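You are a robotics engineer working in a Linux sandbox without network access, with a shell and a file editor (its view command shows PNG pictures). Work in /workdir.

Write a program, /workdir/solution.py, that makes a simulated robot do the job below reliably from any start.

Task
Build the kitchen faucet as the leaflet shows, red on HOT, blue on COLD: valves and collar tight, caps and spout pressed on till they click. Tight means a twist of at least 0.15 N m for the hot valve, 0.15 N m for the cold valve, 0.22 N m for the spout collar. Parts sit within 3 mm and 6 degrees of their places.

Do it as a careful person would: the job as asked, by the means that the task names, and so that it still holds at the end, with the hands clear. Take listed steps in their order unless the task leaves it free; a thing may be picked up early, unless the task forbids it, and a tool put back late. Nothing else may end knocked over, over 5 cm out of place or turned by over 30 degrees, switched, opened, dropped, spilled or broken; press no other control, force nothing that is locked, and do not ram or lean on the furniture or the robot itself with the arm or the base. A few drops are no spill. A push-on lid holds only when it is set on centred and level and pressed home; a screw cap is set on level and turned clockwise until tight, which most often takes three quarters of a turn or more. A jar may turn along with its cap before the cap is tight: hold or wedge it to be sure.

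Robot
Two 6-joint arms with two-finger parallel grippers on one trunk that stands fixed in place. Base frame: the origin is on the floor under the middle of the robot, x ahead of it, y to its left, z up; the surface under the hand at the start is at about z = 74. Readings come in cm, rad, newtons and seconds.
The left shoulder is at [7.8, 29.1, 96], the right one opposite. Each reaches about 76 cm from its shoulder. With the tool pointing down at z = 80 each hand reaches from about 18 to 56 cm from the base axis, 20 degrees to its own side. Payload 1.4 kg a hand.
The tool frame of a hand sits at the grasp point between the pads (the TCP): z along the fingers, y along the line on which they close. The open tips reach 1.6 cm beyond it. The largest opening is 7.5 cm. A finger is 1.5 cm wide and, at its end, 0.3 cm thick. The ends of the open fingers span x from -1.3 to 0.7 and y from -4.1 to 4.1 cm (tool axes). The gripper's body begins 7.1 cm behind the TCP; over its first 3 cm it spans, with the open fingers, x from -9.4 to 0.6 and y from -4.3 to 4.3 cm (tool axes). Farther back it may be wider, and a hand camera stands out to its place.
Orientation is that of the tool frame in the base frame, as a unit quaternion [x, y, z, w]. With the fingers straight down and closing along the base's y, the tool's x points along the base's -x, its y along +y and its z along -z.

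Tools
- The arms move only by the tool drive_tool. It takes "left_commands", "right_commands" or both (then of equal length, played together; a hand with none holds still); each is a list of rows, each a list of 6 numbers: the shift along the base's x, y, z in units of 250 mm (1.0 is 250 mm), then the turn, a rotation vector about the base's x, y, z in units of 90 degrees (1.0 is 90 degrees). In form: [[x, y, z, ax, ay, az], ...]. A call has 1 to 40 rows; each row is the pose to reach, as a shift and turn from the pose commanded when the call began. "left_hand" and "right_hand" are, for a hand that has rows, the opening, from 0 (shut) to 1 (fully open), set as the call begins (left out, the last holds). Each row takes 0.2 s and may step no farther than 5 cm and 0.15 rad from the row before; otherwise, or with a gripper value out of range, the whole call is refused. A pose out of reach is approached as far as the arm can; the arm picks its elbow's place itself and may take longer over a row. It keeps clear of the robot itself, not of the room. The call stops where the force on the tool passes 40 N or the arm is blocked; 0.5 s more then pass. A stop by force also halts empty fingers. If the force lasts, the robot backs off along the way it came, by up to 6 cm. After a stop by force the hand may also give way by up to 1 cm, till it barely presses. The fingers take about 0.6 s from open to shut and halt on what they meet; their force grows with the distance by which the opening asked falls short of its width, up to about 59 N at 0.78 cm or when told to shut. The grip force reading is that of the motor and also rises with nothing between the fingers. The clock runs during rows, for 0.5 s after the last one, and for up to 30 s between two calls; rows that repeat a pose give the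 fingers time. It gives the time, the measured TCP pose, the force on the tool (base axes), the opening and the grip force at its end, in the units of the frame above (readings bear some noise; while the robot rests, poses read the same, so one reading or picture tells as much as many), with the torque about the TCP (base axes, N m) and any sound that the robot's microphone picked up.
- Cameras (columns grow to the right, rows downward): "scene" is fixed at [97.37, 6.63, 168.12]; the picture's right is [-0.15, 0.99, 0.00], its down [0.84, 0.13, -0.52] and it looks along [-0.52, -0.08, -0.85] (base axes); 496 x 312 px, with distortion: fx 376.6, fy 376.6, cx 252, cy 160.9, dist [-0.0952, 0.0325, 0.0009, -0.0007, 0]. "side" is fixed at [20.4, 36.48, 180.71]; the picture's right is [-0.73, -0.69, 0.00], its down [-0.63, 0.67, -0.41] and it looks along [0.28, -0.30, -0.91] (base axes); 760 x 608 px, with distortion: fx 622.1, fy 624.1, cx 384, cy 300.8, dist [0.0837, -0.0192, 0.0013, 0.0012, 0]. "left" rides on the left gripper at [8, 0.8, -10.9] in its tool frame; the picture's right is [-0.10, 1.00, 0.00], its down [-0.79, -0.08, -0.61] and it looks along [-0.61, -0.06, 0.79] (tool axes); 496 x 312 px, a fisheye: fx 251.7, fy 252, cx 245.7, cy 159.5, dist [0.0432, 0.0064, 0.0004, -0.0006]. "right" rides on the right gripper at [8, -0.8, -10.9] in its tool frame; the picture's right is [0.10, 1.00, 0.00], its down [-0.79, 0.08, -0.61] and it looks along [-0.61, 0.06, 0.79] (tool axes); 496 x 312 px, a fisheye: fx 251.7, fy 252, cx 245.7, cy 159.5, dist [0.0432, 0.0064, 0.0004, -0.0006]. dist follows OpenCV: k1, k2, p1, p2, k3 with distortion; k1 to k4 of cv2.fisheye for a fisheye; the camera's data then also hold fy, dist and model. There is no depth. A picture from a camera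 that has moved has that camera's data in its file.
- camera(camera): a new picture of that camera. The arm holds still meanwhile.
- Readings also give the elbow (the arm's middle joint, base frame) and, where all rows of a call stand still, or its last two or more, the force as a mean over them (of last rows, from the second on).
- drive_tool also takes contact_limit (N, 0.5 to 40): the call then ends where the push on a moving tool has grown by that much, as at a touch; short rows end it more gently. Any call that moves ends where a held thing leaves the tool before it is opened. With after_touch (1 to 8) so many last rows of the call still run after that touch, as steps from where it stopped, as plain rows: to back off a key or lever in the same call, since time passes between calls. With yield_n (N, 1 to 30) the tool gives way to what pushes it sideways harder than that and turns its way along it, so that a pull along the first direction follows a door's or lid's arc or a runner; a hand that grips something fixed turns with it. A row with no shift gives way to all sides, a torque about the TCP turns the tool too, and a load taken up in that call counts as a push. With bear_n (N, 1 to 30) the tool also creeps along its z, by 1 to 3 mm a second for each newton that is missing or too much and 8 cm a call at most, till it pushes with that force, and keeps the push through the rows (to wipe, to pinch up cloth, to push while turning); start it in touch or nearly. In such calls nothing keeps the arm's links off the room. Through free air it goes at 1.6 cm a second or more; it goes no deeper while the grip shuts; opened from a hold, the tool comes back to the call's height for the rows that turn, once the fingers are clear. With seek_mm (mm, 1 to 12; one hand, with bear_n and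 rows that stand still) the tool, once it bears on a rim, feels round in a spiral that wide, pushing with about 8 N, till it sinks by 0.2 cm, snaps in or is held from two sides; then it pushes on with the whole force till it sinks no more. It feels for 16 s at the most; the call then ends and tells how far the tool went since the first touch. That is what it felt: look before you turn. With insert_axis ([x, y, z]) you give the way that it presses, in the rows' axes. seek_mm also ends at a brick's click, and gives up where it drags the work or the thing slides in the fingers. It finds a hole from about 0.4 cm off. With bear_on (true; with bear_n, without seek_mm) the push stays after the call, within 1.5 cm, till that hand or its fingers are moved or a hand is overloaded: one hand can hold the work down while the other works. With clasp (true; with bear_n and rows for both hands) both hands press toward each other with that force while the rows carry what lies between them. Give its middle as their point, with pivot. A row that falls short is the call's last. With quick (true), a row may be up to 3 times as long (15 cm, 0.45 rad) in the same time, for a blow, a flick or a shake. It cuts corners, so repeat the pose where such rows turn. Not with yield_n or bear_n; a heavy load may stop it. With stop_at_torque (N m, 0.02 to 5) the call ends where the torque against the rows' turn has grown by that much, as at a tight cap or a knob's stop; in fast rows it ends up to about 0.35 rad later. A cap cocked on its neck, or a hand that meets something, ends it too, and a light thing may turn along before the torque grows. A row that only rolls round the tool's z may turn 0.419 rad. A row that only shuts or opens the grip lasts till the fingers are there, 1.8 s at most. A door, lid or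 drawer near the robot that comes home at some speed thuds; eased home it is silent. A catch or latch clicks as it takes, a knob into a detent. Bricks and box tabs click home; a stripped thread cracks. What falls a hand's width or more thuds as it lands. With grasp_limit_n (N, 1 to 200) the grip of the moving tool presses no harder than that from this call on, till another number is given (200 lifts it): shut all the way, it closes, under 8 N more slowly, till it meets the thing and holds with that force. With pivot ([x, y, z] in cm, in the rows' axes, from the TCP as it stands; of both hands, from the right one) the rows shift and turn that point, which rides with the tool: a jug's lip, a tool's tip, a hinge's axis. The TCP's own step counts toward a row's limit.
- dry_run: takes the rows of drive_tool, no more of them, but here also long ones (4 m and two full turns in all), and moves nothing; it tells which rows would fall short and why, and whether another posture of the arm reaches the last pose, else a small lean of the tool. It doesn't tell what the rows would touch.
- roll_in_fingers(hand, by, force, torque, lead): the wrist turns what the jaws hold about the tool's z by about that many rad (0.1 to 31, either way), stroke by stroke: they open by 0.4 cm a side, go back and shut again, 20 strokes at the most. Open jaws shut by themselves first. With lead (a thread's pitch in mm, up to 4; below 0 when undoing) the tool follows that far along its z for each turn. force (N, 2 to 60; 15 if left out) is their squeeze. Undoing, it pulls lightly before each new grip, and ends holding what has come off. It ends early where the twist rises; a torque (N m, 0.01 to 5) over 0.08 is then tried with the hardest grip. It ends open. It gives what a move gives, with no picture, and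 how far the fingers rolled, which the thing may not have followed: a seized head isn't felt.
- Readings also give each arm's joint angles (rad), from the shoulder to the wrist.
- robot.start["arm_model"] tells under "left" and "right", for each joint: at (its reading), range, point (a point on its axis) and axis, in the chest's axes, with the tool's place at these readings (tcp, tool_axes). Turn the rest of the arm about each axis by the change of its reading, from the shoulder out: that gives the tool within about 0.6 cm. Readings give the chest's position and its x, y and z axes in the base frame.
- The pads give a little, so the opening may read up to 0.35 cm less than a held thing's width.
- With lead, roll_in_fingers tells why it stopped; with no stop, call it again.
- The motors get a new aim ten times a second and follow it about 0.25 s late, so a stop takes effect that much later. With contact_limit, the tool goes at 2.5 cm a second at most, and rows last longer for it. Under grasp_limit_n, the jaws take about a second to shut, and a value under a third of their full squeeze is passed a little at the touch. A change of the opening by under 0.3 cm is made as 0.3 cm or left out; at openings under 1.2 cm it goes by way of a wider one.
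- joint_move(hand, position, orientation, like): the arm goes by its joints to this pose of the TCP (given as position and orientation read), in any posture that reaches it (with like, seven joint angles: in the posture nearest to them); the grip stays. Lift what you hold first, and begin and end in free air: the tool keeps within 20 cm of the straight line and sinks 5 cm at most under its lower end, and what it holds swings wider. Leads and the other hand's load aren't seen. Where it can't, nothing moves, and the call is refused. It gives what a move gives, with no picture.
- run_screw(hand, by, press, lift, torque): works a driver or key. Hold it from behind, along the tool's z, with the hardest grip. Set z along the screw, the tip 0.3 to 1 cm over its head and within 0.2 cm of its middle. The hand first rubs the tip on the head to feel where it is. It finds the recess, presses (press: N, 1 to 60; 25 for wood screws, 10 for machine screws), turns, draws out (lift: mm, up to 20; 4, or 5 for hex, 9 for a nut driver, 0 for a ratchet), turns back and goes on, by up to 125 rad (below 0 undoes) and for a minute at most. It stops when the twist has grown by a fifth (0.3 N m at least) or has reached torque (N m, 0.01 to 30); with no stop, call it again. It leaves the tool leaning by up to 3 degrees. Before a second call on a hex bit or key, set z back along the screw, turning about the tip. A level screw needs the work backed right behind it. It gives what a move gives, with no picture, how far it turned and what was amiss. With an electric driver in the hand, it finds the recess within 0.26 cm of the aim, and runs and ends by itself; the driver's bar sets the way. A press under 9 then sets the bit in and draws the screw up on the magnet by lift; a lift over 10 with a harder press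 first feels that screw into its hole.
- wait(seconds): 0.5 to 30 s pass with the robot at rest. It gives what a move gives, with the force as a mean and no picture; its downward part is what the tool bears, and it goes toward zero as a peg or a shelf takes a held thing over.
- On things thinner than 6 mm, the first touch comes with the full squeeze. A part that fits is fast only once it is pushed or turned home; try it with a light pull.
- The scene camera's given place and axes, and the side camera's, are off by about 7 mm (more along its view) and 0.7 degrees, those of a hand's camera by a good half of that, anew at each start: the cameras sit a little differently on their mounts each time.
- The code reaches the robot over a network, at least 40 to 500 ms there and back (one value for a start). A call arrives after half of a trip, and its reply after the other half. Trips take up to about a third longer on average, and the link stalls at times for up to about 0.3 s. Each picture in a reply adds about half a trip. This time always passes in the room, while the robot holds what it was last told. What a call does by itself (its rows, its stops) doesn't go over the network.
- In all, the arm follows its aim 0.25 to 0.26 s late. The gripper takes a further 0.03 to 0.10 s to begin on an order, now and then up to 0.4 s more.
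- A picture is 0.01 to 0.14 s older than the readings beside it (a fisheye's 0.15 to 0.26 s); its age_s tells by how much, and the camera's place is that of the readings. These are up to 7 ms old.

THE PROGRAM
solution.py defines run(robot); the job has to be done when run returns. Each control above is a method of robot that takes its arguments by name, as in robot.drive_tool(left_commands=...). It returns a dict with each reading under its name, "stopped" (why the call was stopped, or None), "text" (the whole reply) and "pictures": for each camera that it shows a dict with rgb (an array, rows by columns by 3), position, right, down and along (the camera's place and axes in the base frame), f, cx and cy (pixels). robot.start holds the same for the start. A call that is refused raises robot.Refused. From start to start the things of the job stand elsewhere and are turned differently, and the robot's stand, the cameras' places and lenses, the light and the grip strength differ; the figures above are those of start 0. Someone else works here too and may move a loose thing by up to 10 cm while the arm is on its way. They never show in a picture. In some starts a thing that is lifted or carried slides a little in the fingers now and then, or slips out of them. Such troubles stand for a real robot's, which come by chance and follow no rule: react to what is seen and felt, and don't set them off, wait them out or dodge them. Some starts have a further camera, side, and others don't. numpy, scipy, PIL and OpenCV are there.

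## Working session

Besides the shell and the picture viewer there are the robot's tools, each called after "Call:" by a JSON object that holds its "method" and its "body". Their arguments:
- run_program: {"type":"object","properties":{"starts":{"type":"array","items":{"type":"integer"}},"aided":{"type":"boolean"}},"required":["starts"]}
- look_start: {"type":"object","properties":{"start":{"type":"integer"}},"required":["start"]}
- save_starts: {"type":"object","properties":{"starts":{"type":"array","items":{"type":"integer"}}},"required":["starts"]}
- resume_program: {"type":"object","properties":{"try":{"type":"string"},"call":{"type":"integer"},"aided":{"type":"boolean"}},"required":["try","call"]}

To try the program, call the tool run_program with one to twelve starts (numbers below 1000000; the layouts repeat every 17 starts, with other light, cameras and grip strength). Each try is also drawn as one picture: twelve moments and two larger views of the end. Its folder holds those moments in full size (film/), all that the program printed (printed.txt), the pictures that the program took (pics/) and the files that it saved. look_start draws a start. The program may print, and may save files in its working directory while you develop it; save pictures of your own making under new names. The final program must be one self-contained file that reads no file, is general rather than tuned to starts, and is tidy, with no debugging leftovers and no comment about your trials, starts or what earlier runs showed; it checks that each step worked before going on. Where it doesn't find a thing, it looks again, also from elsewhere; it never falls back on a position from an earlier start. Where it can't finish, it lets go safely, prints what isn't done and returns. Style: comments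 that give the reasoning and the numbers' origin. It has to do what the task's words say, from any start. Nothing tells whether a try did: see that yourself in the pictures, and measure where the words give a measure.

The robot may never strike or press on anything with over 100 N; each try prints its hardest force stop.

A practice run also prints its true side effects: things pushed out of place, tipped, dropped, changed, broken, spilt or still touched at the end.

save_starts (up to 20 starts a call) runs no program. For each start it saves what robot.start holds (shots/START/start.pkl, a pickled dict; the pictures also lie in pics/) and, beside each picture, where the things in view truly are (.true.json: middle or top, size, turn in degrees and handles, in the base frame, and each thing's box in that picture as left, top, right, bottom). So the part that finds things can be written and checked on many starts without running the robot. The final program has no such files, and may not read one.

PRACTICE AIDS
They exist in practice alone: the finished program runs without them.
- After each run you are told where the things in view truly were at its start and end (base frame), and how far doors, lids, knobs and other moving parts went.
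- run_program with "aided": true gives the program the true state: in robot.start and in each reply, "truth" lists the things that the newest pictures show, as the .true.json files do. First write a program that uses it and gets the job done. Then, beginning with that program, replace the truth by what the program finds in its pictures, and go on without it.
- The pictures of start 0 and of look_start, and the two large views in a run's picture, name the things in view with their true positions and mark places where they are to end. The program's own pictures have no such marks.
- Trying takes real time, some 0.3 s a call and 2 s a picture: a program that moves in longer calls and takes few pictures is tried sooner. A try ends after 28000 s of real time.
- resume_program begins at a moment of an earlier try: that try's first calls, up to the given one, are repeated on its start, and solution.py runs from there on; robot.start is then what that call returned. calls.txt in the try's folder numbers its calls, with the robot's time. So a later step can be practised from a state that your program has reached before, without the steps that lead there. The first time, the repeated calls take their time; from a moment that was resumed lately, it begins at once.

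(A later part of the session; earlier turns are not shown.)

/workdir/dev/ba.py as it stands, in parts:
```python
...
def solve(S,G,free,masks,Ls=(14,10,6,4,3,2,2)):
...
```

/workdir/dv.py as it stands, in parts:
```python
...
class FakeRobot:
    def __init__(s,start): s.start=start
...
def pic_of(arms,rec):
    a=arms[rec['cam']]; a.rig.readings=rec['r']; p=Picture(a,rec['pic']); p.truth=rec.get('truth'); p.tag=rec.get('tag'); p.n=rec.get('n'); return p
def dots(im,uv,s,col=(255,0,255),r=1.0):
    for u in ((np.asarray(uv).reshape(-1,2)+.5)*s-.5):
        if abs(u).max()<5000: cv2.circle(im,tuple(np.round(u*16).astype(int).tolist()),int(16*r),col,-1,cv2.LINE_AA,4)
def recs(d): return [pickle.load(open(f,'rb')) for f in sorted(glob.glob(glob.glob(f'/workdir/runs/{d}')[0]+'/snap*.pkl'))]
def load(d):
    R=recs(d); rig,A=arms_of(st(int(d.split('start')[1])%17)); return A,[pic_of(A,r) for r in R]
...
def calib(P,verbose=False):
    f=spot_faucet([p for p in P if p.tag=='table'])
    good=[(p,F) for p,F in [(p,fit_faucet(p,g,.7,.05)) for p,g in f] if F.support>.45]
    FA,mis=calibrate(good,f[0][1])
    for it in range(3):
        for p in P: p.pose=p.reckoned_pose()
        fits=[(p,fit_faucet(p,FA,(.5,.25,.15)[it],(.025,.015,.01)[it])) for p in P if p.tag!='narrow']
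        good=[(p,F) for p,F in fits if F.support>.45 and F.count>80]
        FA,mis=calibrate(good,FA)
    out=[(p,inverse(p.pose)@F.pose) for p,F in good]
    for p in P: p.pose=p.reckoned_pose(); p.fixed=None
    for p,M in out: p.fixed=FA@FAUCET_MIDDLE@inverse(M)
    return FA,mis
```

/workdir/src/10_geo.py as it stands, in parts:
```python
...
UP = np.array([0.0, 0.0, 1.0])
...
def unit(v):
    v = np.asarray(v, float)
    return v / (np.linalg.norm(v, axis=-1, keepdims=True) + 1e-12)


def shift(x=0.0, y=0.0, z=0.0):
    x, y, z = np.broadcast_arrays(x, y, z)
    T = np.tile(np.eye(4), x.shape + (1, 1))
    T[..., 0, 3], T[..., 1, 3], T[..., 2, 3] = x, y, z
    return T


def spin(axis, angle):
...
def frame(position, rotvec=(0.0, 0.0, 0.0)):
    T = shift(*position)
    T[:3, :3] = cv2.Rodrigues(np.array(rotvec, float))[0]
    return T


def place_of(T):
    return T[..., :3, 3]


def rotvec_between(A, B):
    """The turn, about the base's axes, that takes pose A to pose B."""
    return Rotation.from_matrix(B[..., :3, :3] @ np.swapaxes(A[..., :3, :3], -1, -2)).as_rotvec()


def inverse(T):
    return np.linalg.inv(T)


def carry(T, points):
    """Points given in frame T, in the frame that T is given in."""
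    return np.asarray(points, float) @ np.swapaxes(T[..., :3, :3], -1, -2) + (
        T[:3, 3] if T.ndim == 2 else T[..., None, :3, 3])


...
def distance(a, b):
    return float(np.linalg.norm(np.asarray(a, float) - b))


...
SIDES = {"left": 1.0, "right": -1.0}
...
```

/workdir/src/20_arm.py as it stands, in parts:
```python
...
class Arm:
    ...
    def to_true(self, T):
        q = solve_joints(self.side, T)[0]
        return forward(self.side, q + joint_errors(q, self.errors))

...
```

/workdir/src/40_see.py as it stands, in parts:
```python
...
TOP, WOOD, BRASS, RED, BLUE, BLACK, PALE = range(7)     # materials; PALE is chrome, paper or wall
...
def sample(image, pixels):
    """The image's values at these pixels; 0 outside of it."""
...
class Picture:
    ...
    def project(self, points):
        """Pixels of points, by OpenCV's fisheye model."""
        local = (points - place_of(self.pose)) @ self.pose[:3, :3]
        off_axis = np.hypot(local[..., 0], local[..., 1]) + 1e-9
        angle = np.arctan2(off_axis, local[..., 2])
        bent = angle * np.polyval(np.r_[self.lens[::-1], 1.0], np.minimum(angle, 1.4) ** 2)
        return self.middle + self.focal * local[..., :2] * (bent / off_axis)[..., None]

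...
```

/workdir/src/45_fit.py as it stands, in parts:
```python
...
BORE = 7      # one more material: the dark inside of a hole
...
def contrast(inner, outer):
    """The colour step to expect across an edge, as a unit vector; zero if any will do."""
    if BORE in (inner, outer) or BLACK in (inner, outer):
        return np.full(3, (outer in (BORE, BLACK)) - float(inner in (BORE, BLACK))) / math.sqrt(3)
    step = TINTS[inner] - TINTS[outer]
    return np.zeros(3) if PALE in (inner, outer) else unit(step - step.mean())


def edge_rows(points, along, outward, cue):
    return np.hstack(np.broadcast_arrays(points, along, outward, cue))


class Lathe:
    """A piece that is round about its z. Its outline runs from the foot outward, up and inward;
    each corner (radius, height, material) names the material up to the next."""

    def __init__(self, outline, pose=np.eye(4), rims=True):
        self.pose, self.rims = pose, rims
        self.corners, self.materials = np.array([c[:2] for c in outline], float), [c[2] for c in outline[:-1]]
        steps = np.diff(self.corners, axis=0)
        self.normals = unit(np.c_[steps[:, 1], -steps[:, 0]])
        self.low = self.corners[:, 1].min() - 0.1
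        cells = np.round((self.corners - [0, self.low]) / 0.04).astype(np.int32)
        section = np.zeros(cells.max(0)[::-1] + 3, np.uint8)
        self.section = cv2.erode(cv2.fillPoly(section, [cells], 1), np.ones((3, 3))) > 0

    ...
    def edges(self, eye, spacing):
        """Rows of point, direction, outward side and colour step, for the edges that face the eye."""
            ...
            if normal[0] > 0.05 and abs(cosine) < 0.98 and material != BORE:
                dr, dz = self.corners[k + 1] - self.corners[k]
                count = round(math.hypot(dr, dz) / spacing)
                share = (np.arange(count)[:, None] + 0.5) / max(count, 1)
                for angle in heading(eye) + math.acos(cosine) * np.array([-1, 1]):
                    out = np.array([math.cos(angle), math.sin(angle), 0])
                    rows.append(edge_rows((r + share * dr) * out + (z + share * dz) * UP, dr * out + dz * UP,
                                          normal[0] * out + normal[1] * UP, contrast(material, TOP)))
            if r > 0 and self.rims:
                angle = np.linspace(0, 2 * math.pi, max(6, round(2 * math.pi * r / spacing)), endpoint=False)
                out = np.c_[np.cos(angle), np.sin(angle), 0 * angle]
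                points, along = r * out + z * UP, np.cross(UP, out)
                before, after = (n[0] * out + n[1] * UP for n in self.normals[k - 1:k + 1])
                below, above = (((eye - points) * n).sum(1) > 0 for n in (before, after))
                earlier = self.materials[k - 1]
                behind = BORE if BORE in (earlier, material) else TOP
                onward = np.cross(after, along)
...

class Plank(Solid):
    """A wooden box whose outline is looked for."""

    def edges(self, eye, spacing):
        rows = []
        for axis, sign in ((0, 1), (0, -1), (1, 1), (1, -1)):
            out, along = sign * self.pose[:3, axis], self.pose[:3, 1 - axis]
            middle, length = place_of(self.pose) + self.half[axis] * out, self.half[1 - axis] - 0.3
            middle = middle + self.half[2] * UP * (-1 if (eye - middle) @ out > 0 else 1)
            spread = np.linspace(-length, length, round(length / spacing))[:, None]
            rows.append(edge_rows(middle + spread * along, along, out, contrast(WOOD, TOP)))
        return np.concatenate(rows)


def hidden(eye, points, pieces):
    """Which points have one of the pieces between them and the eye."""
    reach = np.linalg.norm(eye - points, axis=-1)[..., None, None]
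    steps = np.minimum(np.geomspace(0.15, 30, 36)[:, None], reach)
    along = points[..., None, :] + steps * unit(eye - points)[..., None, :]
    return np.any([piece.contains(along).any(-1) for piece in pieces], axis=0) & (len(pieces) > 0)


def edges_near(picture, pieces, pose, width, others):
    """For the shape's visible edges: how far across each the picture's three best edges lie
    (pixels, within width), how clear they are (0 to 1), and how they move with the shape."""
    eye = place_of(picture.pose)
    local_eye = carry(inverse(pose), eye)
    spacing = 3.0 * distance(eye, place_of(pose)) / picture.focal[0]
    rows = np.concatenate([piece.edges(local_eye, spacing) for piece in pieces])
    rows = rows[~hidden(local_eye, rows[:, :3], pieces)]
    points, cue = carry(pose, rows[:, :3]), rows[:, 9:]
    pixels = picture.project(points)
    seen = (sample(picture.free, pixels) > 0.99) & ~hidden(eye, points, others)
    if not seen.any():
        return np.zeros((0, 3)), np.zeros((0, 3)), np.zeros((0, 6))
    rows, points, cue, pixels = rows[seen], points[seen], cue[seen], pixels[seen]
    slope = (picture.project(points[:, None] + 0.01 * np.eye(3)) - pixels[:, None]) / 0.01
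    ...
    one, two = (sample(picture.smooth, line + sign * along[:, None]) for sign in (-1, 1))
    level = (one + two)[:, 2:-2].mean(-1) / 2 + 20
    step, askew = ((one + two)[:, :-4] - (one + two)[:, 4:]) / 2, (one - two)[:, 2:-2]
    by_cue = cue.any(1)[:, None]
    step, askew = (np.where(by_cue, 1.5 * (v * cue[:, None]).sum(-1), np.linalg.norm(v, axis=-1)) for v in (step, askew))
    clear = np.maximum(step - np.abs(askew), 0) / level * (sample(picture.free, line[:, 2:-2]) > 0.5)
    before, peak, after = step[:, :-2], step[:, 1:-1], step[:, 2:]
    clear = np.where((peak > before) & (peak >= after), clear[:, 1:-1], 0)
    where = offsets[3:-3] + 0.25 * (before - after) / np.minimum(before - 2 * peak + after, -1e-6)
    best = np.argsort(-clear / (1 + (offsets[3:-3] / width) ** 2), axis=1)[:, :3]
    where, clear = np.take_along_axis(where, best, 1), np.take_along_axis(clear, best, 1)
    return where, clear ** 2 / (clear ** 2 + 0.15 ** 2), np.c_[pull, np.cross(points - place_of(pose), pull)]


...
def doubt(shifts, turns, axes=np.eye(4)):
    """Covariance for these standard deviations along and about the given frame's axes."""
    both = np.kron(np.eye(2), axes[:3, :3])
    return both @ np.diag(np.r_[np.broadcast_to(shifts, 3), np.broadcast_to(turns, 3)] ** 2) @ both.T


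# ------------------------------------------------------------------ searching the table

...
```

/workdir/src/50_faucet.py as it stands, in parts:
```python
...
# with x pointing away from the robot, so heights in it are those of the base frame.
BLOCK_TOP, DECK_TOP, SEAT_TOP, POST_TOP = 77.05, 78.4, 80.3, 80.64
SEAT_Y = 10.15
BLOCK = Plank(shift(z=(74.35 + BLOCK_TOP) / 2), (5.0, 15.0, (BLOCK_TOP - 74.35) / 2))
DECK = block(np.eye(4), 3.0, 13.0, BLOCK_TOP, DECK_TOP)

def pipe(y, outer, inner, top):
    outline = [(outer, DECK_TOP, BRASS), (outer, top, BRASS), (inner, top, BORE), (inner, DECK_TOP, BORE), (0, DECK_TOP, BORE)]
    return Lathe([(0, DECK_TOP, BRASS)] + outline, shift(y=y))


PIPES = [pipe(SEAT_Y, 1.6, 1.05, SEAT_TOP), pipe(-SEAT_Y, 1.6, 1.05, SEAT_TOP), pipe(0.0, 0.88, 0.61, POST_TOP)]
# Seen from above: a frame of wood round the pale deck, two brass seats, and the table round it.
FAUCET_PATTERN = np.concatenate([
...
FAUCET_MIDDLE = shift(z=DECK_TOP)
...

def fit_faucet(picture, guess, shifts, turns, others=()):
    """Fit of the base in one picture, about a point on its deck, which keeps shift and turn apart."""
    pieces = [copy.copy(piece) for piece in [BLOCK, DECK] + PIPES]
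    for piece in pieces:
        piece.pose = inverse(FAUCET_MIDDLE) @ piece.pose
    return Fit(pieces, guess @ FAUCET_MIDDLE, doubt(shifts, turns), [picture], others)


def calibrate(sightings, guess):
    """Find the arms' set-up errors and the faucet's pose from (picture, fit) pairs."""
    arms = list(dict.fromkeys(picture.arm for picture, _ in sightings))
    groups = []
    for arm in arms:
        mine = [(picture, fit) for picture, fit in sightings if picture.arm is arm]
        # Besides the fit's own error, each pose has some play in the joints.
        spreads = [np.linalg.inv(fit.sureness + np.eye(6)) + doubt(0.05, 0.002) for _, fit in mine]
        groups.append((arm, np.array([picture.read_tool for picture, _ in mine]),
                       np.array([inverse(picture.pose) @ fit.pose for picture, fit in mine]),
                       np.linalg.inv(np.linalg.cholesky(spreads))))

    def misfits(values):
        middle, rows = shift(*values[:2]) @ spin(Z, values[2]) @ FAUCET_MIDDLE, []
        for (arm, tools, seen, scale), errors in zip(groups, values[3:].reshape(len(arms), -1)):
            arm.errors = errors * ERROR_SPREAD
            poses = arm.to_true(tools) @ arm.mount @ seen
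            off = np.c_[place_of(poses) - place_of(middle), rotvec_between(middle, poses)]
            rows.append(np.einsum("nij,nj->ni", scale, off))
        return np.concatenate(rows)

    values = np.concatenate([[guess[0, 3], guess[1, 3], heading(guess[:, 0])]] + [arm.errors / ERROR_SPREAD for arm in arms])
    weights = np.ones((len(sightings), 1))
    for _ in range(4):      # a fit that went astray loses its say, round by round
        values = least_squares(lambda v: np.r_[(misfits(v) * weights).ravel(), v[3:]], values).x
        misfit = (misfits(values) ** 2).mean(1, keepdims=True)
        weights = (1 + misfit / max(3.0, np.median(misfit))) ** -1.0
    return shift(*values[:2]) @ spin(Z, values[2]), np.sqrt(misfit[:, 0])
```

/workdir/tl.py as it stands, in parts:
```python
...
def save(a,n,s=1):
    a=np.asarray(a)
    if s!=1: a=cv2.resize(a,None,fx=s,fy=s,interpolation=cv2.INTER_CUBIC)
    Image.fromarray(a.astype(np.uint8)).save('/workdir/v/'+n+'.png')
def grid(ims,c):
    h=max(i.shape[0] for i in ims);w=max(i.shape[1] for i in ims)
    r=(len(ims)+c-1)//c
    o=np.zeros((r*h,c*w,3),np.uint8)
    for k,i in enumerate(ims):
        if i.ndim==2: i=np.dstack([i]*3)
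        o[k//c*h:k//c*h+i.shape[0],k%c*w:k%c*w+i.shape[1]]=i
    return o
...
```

```bash
cd /workdir; sed -i 's|where = offsets\[3:-3\] + 0.25 \* (before - after) / np.minimum(before - 2 \* peak + after, -1e-6)|where = offsets[3:-3] + 0.25 * np.clip((before - after) / np.minimum(before - 2 * peak + after, -1e-6), -1, 1)|' src/45_fit.py
cat >> dv.py <<'E'
def zoom(p,pieces,pose,pt,h=30,size=330,others=(),both=False):
    s=size/2/h; c=p.project(np.array(pt,float)); M=np.array([[s,0,size/2-s*c[0]],[0,s,size/2-s*c[1]]])
    im=cv2.warpAffine(p.rgb,M,(size,size),flags=cv2.INTER_CUBIC); raw=im.copy()
    if pieces:
        eye=carry(inverse(pose),place_of(p.pose)); sp=2*distance(place_of(p.pose),pt)/252
        rows=np.concatenate([q.edges(eye,sp) for q in pieces]); rows=rows[~hidden(eye,rows[:,:3],pieces)]
        P=carry(pose,rows[:,:3]); P=P[~hidden(place_of(p.pose),P,others)]; dots(im,p.project(P)@M[:,:2].T+M[:,2],1,(255,0,255),1.1)
    return np.hstack([raw,im]) if both else im
E
python3 - <<'E'
from dv import *
ims=[]
for i in (5,9,6):
    A,P=load(f'018_start{i}'); FA,mis=calib(P)
    for p in [p for p in P if p.fixed is not None and p.tag=='faucet'][2:6]:
        p.pose=p.fixed
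        ims.append(zoom(p,PIPES,FA,carry(FA,[0,0,79.6]),22,250))
        ims.append(zoom(p,PIPES,FA,carry(FA,[0,10.15*p.arm.side,79.6]),30,250))
save(grid(ims,6),'g1')
E
```

```text
(no output)
```

View /workdir/v/g1.png

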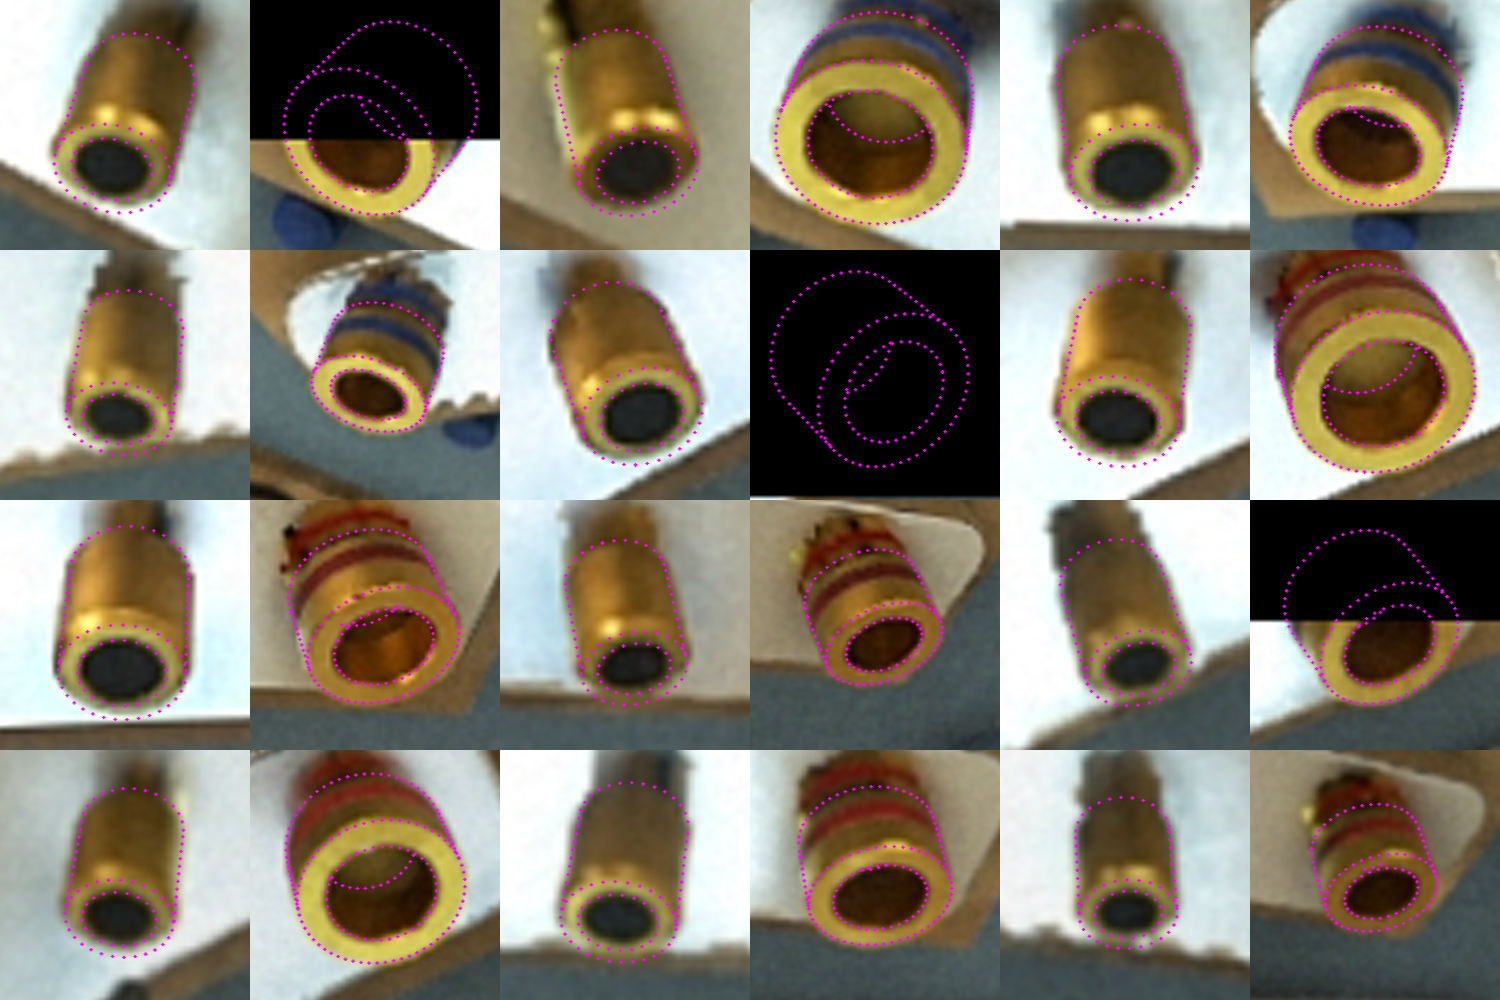

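```bash
cd /workdir; python3 - <<'E'
s=open('src/45_fit.py').read()
s=s.replace("if r > 0 and self.rims:","if k > 0 and r > 0:").replace("def __init__(self, outline, pose=np.eye(4), rims=True):\n        self.pose, self.rims = pose, rims","def __init__(self, outline, pose=np.eye(4)):\n        self.pose = pose")
s=s.replace("each corner (radius, height, material) names the material up to the next.","each corner (radius, height, material) names the material up to the next. The first and\n    the last corner make no rim.")
open('src/45_fit.py','w').write(s)
s=open('src/50_faucet.py').read()
a=s.index("\n\ndef pipe"); b=s.index("# Seen from above")
s=s[:a]+'''SEAT = [(1.56, DECK_TOP, BRASS), (1.61, SEAT_TOP, BRASS), (1.04, SEAT_TOP, BORE), (1.04, DECK_TOP)]
POST = [(0.89, DECK_TOP, BRASS), (0.89, POST_TOP - 0.17, BRASS), (0.72, POST_TOP, BRASS), (0.58, POST_TOP, BORE), (0, POST_TOP)]
PIPES = [Lathe(SEAT, shift(y=SEAT_Y)), Lathe(SEAT, shift(y=-SEAT_Y)), Lathe(POST)]
'''+s[b:]
s=s.replace("80.3, 80.64","80.3, 80.6")
open('src/50_faucet.py','w').write(s)
E
cat >> dv.py <<'E'
def tpose(t):
    c=t['centre']; L=t['size'][2]
    if t['tilt']>60: return shift(*c)@spin(Z,math.radians(t['yaw']))@spin(Y,math.pi/2)@shift(z=-L/2)
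    return shift(c[0],c[1],t['foot_top_z'][0])@spin(Z,math.radians(t['yaw']))
def refcal(P,xy):
    import scipy.optimize as so
    g=globals(); g['least_squares']=lambda f,v: so.least_squares(lambda v:np.r_[f(v),(v[:3]-[*xy,0])*[50,50,1000]],v)
    r=calib(P); g['least_squares']=so.least_squares; return r
E
python3 - <<'E'
from dv import *
A,P=load('018_start8'); FA,mis=refcal(P,(38.5,5)); print(FA[:2,3],np.median(mis),A['left'].errors,A['right'].errors)
pickle.dump({h:A[h].errors for h in A},open('v/e8.pkl','wb'))
C=[]
for r in('011','012','013','014','015','016','017'):
    C+=[pic_of(A,x) for x in recs(r+'_start8') if x['cam'] in SIDES]
ims=[]
for name,h in(('valve shroud',45),('spout collar',42),('cross handle',55),('hot valve',50),('jumper washer',28),('hot index cap',25)):
    L=[]
    for p in C+P:
        for t in p.truth or []:
            if t['name']==name:
                uv=p.project(np.array(t['centre'])); d=distance(t['centre'],place_of(p.pose))
                if 30<uv[0]<466 and 25<uv[1]<200 and sample(p.free,uv[None]+[[0,0],[8,0],[-8,0]]).min()>0 and t['centre'][2]<78: L.append((d,p,t))
    L.sort(key=lambda x:x[0]); K=[]
    for d,p,t in L:
        if all(distance(place_of(p.pose),place_of(q.pose))>3 for _,q,_ in K): K.append((d,p,t))
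    ims+=[zoom(p,None,None,t['centre'],h*17/d,270) for d,p,t in (K*6)[:6]]
save(grid(ims,6),'g1')
E
```

```text
[38.49  5.  ] 0.9664757198629541 [-1.37  0.47  0.04  0.49 -2.53 -2.11 -0.32  0.2   0.37  0.03  0.19  0.2  -0.33 -0.34 -0.41 -0.1 ] [ 0.28  0.16 -0.26  0.04  1.45  1.77  0.15  0.15  0.45 -0.01 -0.04  0.4  -0.25 -0.23 -0.2   0.23]
```

View /workdir/v/g1.png

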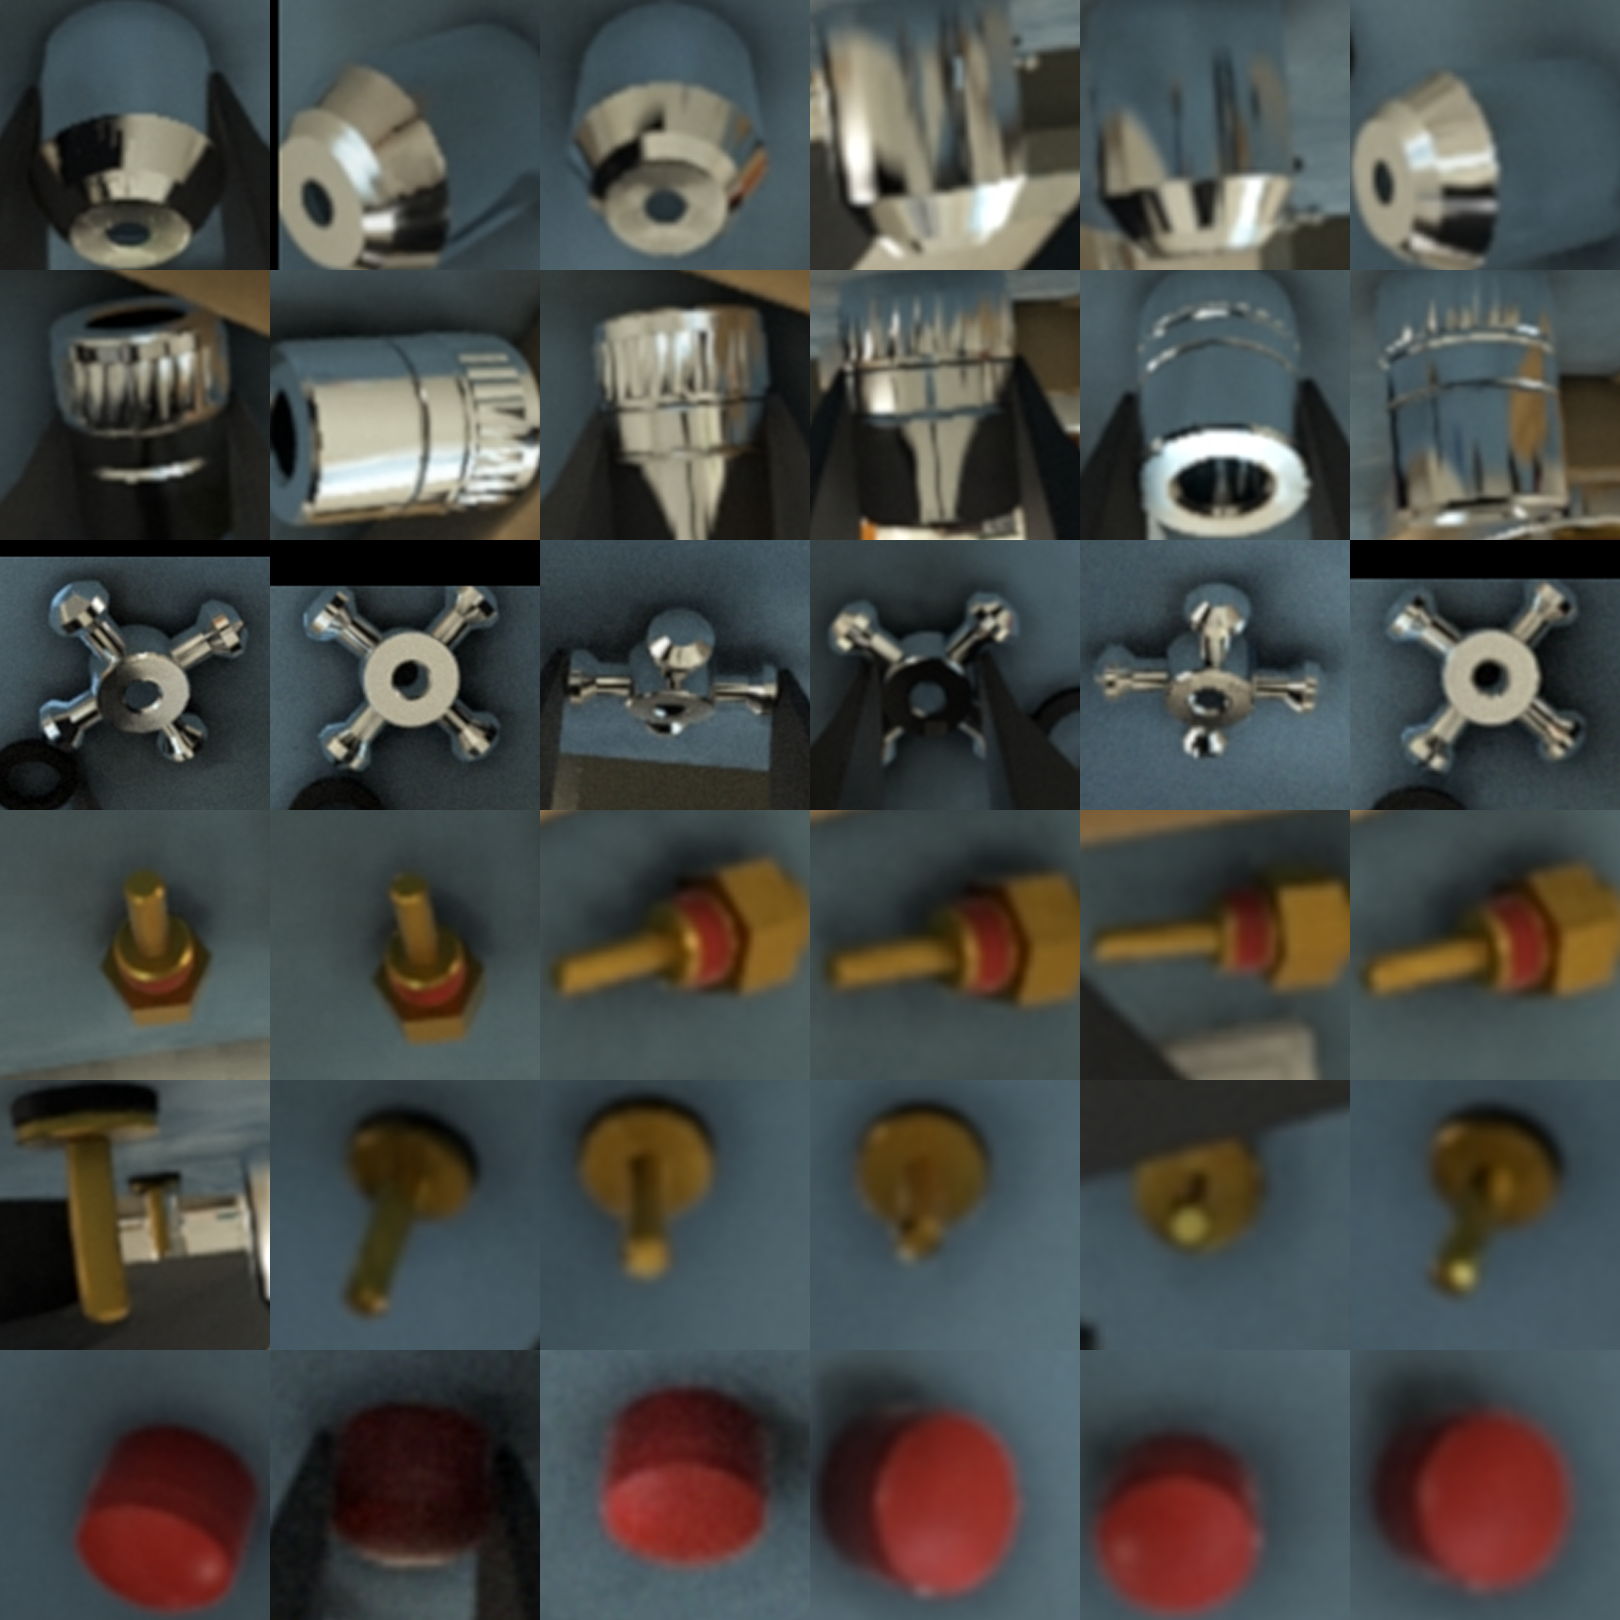

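```bash
cd /workdir; python3 - <<'E'
s=open('src/45_fit.py').read()
a=s.index("class Plank"); b=s.index("def hidden")
s=s[:a]+'''class Prism:
    """An upright piece with flat sides; its corners are given anticlockwise."""

    def __init__(self, corners, low, high, material):
        self.corners, self.low, self.high, self.material = np.c_[corners, np.zeros(len(corners))], low, high, material
        self.sides = np.roll(self.corners, -1, 0) - self.corners
        self.normals = unit(np.cross(self.sides, UP))

    def contains(self, points):
        inside = (points @ self.normals.T < (self.corners * self.normals).sum(1) - 0.05).all(-1)
        return inside & (points[..., 2] > self.low + 0.05) & (points[..., 2] < self.high - 0.05)

    def edges(self, eye, spacing):
        rows = []
        for k, (corner, side, normal) in enumerate(zip(self.corners, self.sides, self.normals)):
            low, high = corner + self.low * UP, corner + self.high * UP
            for start, way, other in ((low, side, -UP), (high, side, UP), (low, high - low, self.normals[k - 1])):
                facing = int((eye - start) @ normal > 0) + int((eye - start) @ other > 0)
                count = round(np.linalg.norm(way) / spacing / 1.5)
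                if facing and count:
                    points = start + (np.arange(count)[:, None] + 0.5) / count * way
                    rows.append(edge_rows(points, way, normal + other, contrast(self.material, TOP) * (facing == 1)))
        return np.concatenate(rows)


'''+s[b:]
a=s.index("def edges_near"); b=s.index("    rows = np.concatenate([piece.edges")
s=s[:a]+'''def edges_near(picture, pieces, pose, pivot, width, others):
    """For the shape's visible edges: how far across each the picture's three best edges lie
    (pixels, within width), how clear they are (0 to 1), and how they move with the pivot."""
    eye = place_of(picture.pose)
    local_eye = carry(inverse(pose), eye)
    spacing = 3.0 * distance(eye, place_of(pivot)) / picture.focal[0]
'''+s[b:]
a=s.index("    return where, clear ** 2"); b=s.index("# ------------------------------------------------------------------ searching")
s=s[:a]+'''    motion = np.c_[pull @ pivot[:3, :3], np.cross(points - place_of(pivot), pull) @ pivot[:3, :3]]
    return where, clear ** 2 / (clear ** 2 + 0.15 ** 2), motion


def offset(A, B):
    """Shift and turn from pose A to pose B, in A's axes."""
    return np.concatenate([place_of(B) - place_of(A), rotvec_between(A, B)], -1) @ np.kron(np.eye(2), A[:3, :3])


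class Fit:
    """The pose at which a shape's edges lie best on those in the pictures.

    The guess may be off by about shifts (cm) along and turns (rad) about the axes of pivot.
    Afterwards, support is the share of the edges that were found, count how many were in view,
    and sureness what they tell of the pivot's pose, as an inverse covariance."""

    def __init__(self, pieces, guess, pivot, shifts, turns, pictures, others=()):
        self.pose, self.pivot, self.support, self.count = guess, pivot, 0.0, 0
        spread = np.r_[np.broadcast_to(shifts, 3), np.broadcast_to(turns, 3)]
        nearest = min(distance(place_of(p.pose), place_of(pivot)) for p in pictures)
        wide = np.clip(2.5 * (spread[:3].max() + 2 * spread[3:5].max()) * pictures[0].focal[0] / nearest, 3, 14)
        # The first round starts from many poses, since any edge nearby can trap a single one.
        for width, tries, blurs in ((wide, 60, np.geomspace(wide / 3, 0.8, 7)), (4, 1, (1.5, 1, 0.8, 0.7)),
                                    (2.5, 1, (0.7, 0.6, 0.6))):
            found = [edges_near(p, pieces, self.pose, self.pivot, width, others) for p in pictures]
            where, clear, motion = (np.concatenate(column) for column in zip(*found))
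            if len(where) < 8:
                return
            so_far = offset(pivot, self.pivot)
            moves = np.random.default_rng(0).normal(size=(tries, 6)) * spread * (np.arange(tries) > 0)[:, None]
            for blur in blurs:
                match = clear * np.exp(-0.5 * ((where - (moves @ motion.T)[..., None]) / blur) ** 2)
                aim, weight = where[np.arange(len(where)), match.argmax(-1)], 0.5 * match.max(-1) / blur ** 2
                sureness = (motion.T * weight[:, None]) @ motion
                pull = (weight * aim) @ motion - so_far / spread ** 2
                moves = np.linalg.solve(sureness + np.diag(spread ** -2), pull[..., None])[..., 0]
            match = (clear * np.exp(-0.5 * ((where - (moves @ motion.T)[..., None]) / 0.8) ** 2)).max(-1)
            best = np.argmax(match.sum(1) - (((moves + so_far) / spread) ** 2).sum(1))
            self.pivot = self.pivot @ frame(moves[best, :3], moves[best, 3:])
            self.pose, self.sureness = self.pivot @ inverse(pivot) @ guess, sureness[best]
            self.support, self.count = match[best].mean(), len(where)


'''+s[b:]
open('src/45_fit.py','w').write(s)
s=open('src/50_faucet.py').read()
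s=s.replace("BLOCK = Plank(shift(z=(74.35 + BLOCK_TOP) / 2), (5.0, 15.0, (BLOCK_TOP - 74.35) / 2))","BLOCK = Prism([(5, 15), (-5, 15), (-5, -15), (5, -15)], 74.35, BLOCK_TOP, WOOD)")
a=s.index("def fit_faucet"); b=s.index("def calibrate")
s=s[:a]+'''def fit_faucet(picture, guess, shifts, turns, others=()):
    return Fit([BLOCK, DECK] + PIPES, guess, guess @ FAUCET_MIDDLE, shifts, turns, [picture], others)


'''+s[b:]
s=s.replace("+ doubt(0.05, 0.002) for","+ np.diag([0.05] * 3 + [0.0025] * 3) ** 2 for").replace("inverse(picture.pose) @ fit.pose for","inverse(picture.pose) @ fit.pivot for")
s=s.replace('''            poses = arm.to_true(tools) @ arm.mount @ seen
            off = np.c_[place_of(poses) - place_of(middle), rotvec_between(middle, poses)]
            rows.append(np.einsum("nij,nj->ni", scale, off))''','''            rows.append(np.einsum("nij,nj->ni", scale, offset(middle, arm.to_true(tools) @ arm.mount @ seen)))''')
open('src/50_faucet.py','w').write(s)
s=open('dv.py').read().replace("out=[(p,inverse(p.pose)@F.pose)","out=[(p,inverse(p.pose)@F.pivot)"); open('dv.py','w').write(s)
E
cat > dev/prof.py <<'E'
from dv import *
def build(name,O):
    if name=='cross handle':
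        hub=O[0]; half=O[1]; bar=[(0,-half[-1][1],PALE)]+[(r,-z,m) for r,z,m in half[::-1]]+half+[(0,half[-1][1],PALE)]
        return [Lathe(hub)]+[Lathe(bar,shift(z=.8)@spin(a,math.pi/2)) for a in(X,Y)]
    o=[Lathe(x) for x in O]
    if 'valve' in name and 'shroud' not in name:
        a=np.arange(6)*math.pi/3; o.append(Prism(1.5*np.c_[np.cos(a),np.sin(a)],O[0][-1][1],O[1][0][1],BRASS))
    return o
p_=PALE;b_=BRASS
OUT={'valve shroud':[[(1.9,0,p_),(2.1,0,p_),(2.1,3.6,p_),(1.6,4.6,p_),(1.2,5.2,p_),(.45,5.2,p_),(.45,4.9,p_)]],
'spout collar':[[(.95,1,BORE),(.95,0,p_),(1.55,0,p_),(1.7,.15,p_),(1.7,1.5,p_),(1.62,1.65,p_),(1.62,2.4,p_),(1.62,4.65,p_),(1.47,4.8,p_),(.9,4.8,BORE),(.9,3.8,p_)]],
'cross handle':[[(.42,.3,p_),(.42,0,p_),(1.1,0,p_),(1.1,1.6,p_),(.42,1.6,p_),(.42,1.3,p_)],[(.4,2.0,p_),(.62,2.35,p_),(.62,2.7,p_),(.3,3.0,p_)]],
'hot valve':[[(0,0,b_),(.9,0,b_),(.9,.8,b_)],[(1.05,2.4,b_),(1.05,2.7,RED),(1.05,3.3,b_),(1.05,3.6,b_),(.9,3.7,b_),(.4,3.7,b_),(.4,6.7,b_),(0,6.7,b_)]],
'jumper washer':[[(0,0,BLACK),(.95,0,BLACK),(.95,.35,b_),(.95,.55,b_),(.25,.55,b_),(.25,2.8,b_),(0,2.8,b_)]],
'hot index cap':[[(0,0,RED),(1,0,RED),(1,1.4,RED),(0,1.5,RED)]],
'spout seal':[[(1.05,.25,BLACK),(1.05,0,BLACK),(1.7,0,BLACK),(1.7,.5,BLACK),(1.05,.5,BLACK),(1.05,.25,BLACK)]]}
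def cases(name,C,n=10,dmax=27):
    L=[]
    for p in C:
        for t in p.truth or []:
            if t['name']==name:
                uv=p.project(np.array(t['centre'])); d=distance(t['centre'],place_of(p.pose))
                if 30<uv[0]<466 and 25<uv[1]<200 and sample(p.free,uv[None]+[[0,0],[8,0],[-8,0]]).min()>0 and t['centre'][2]<78 and d<dmax and p.tag not in('shut','in','over'): L.append((d,p,t))
    L.sort(key=lambda x:x[0]); K=[]
    for d,p,t in L:
        if all(distance(place_of(p.pose),place_of(q.pose))>2 or t!=u for _,q,u in K): K.append((d,p,t))
    return K[:n]
def first_fit(pcs,p,t):
    L=t['size'][2]; c=np.array(t['centre'])
    if t['tilt']>60: gs=[shift(*c)@spin(Z,a)@spin(Y,math.pi/2)@spin(Z,math.pi/6)@shift(z=-L/2) for a in np.arange(0,6.28,.26)]; tu=(.02,.02,.15)
    else: gs=[tpose(t)@spin(Z,a) for a in (np.arange(0,1.57,.2) if 'handle' in t['name'] else [0])]; tu=(.01,.01,.1)
    return max([Fit(pcs,g,shift(*c),(.25,.25,.08),tu,[p]) for g in gs],key=lambda F:F.support)
def allpics():
    A,P=load('018_start8'); calib(P)
    for h,e in pickle.load(open('v/e8.pkl','rb')).items(): A[h].errors=e
    C=[]
    for r in('011','012','013','014','015','016','017','018'): C+=[pic_of(A,x) for x in recs(r+'_start8') if x['cam'] in SIDES]
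    for i,xy in((5,(53.5,-5)),(9,(53.5,5)),(6,(53.5,5)),(7,(43.5,-5)),(2,(38.5,-5))):
        A,P=load(f'018_start{i}'); refcal(P,xy); C+=P
    return C
if __name__=='__main__':
    C=allpics(); ims=[]; store={}
    for name,h in(('valve shroud',52),('spout collar',48),('cross handle',55),('hot valve',58),('jumper washer',30),('hot index cap',25),('spout seal',32)):
        pcs=build(name,OUT[name]); K=cases(name,C,14); F=[first_fit(pcs,p,t) for d,p,t in K]
        print(name,np.array([f.support for f in F]))
        store[name]=[(p,f.pose,f.pivot) for (d,p,t),f in zip(K,F)]
        ims+=[zoom(p,pcs,f.pose,place_of(f.pivot),h*17/d,230) for (d,p,t),f in (list(zip(K,F))*7)[:7]]
    save(grid(ims,7),'g1')
    import dv; 
    for v in store.values():
        for p,_,_ in v: p.arm=None
    pickle.dump(store,open('/tmp/store.pkl','wb'))
E
python3 dev/prof.py
```

```text
valve shroud [0.48 0.23 0.41 0.41 0.43]
spout collar [0.36 0.34 0.31 0.43 0.34 0.35 0.37 0.37 0.36 0.39]
cross handle [0.32 0.29 0.38 0.33 0.21 0.35 0.37]
hot valve [0.37 0.41]
jumper washer [0.53 0.4  0.2  0.44 0.55]
hot index cap [0.52 0.22 0.67 0.23 0.63]
spout seal [0.43 0.53 0.74 0.8 ]
```

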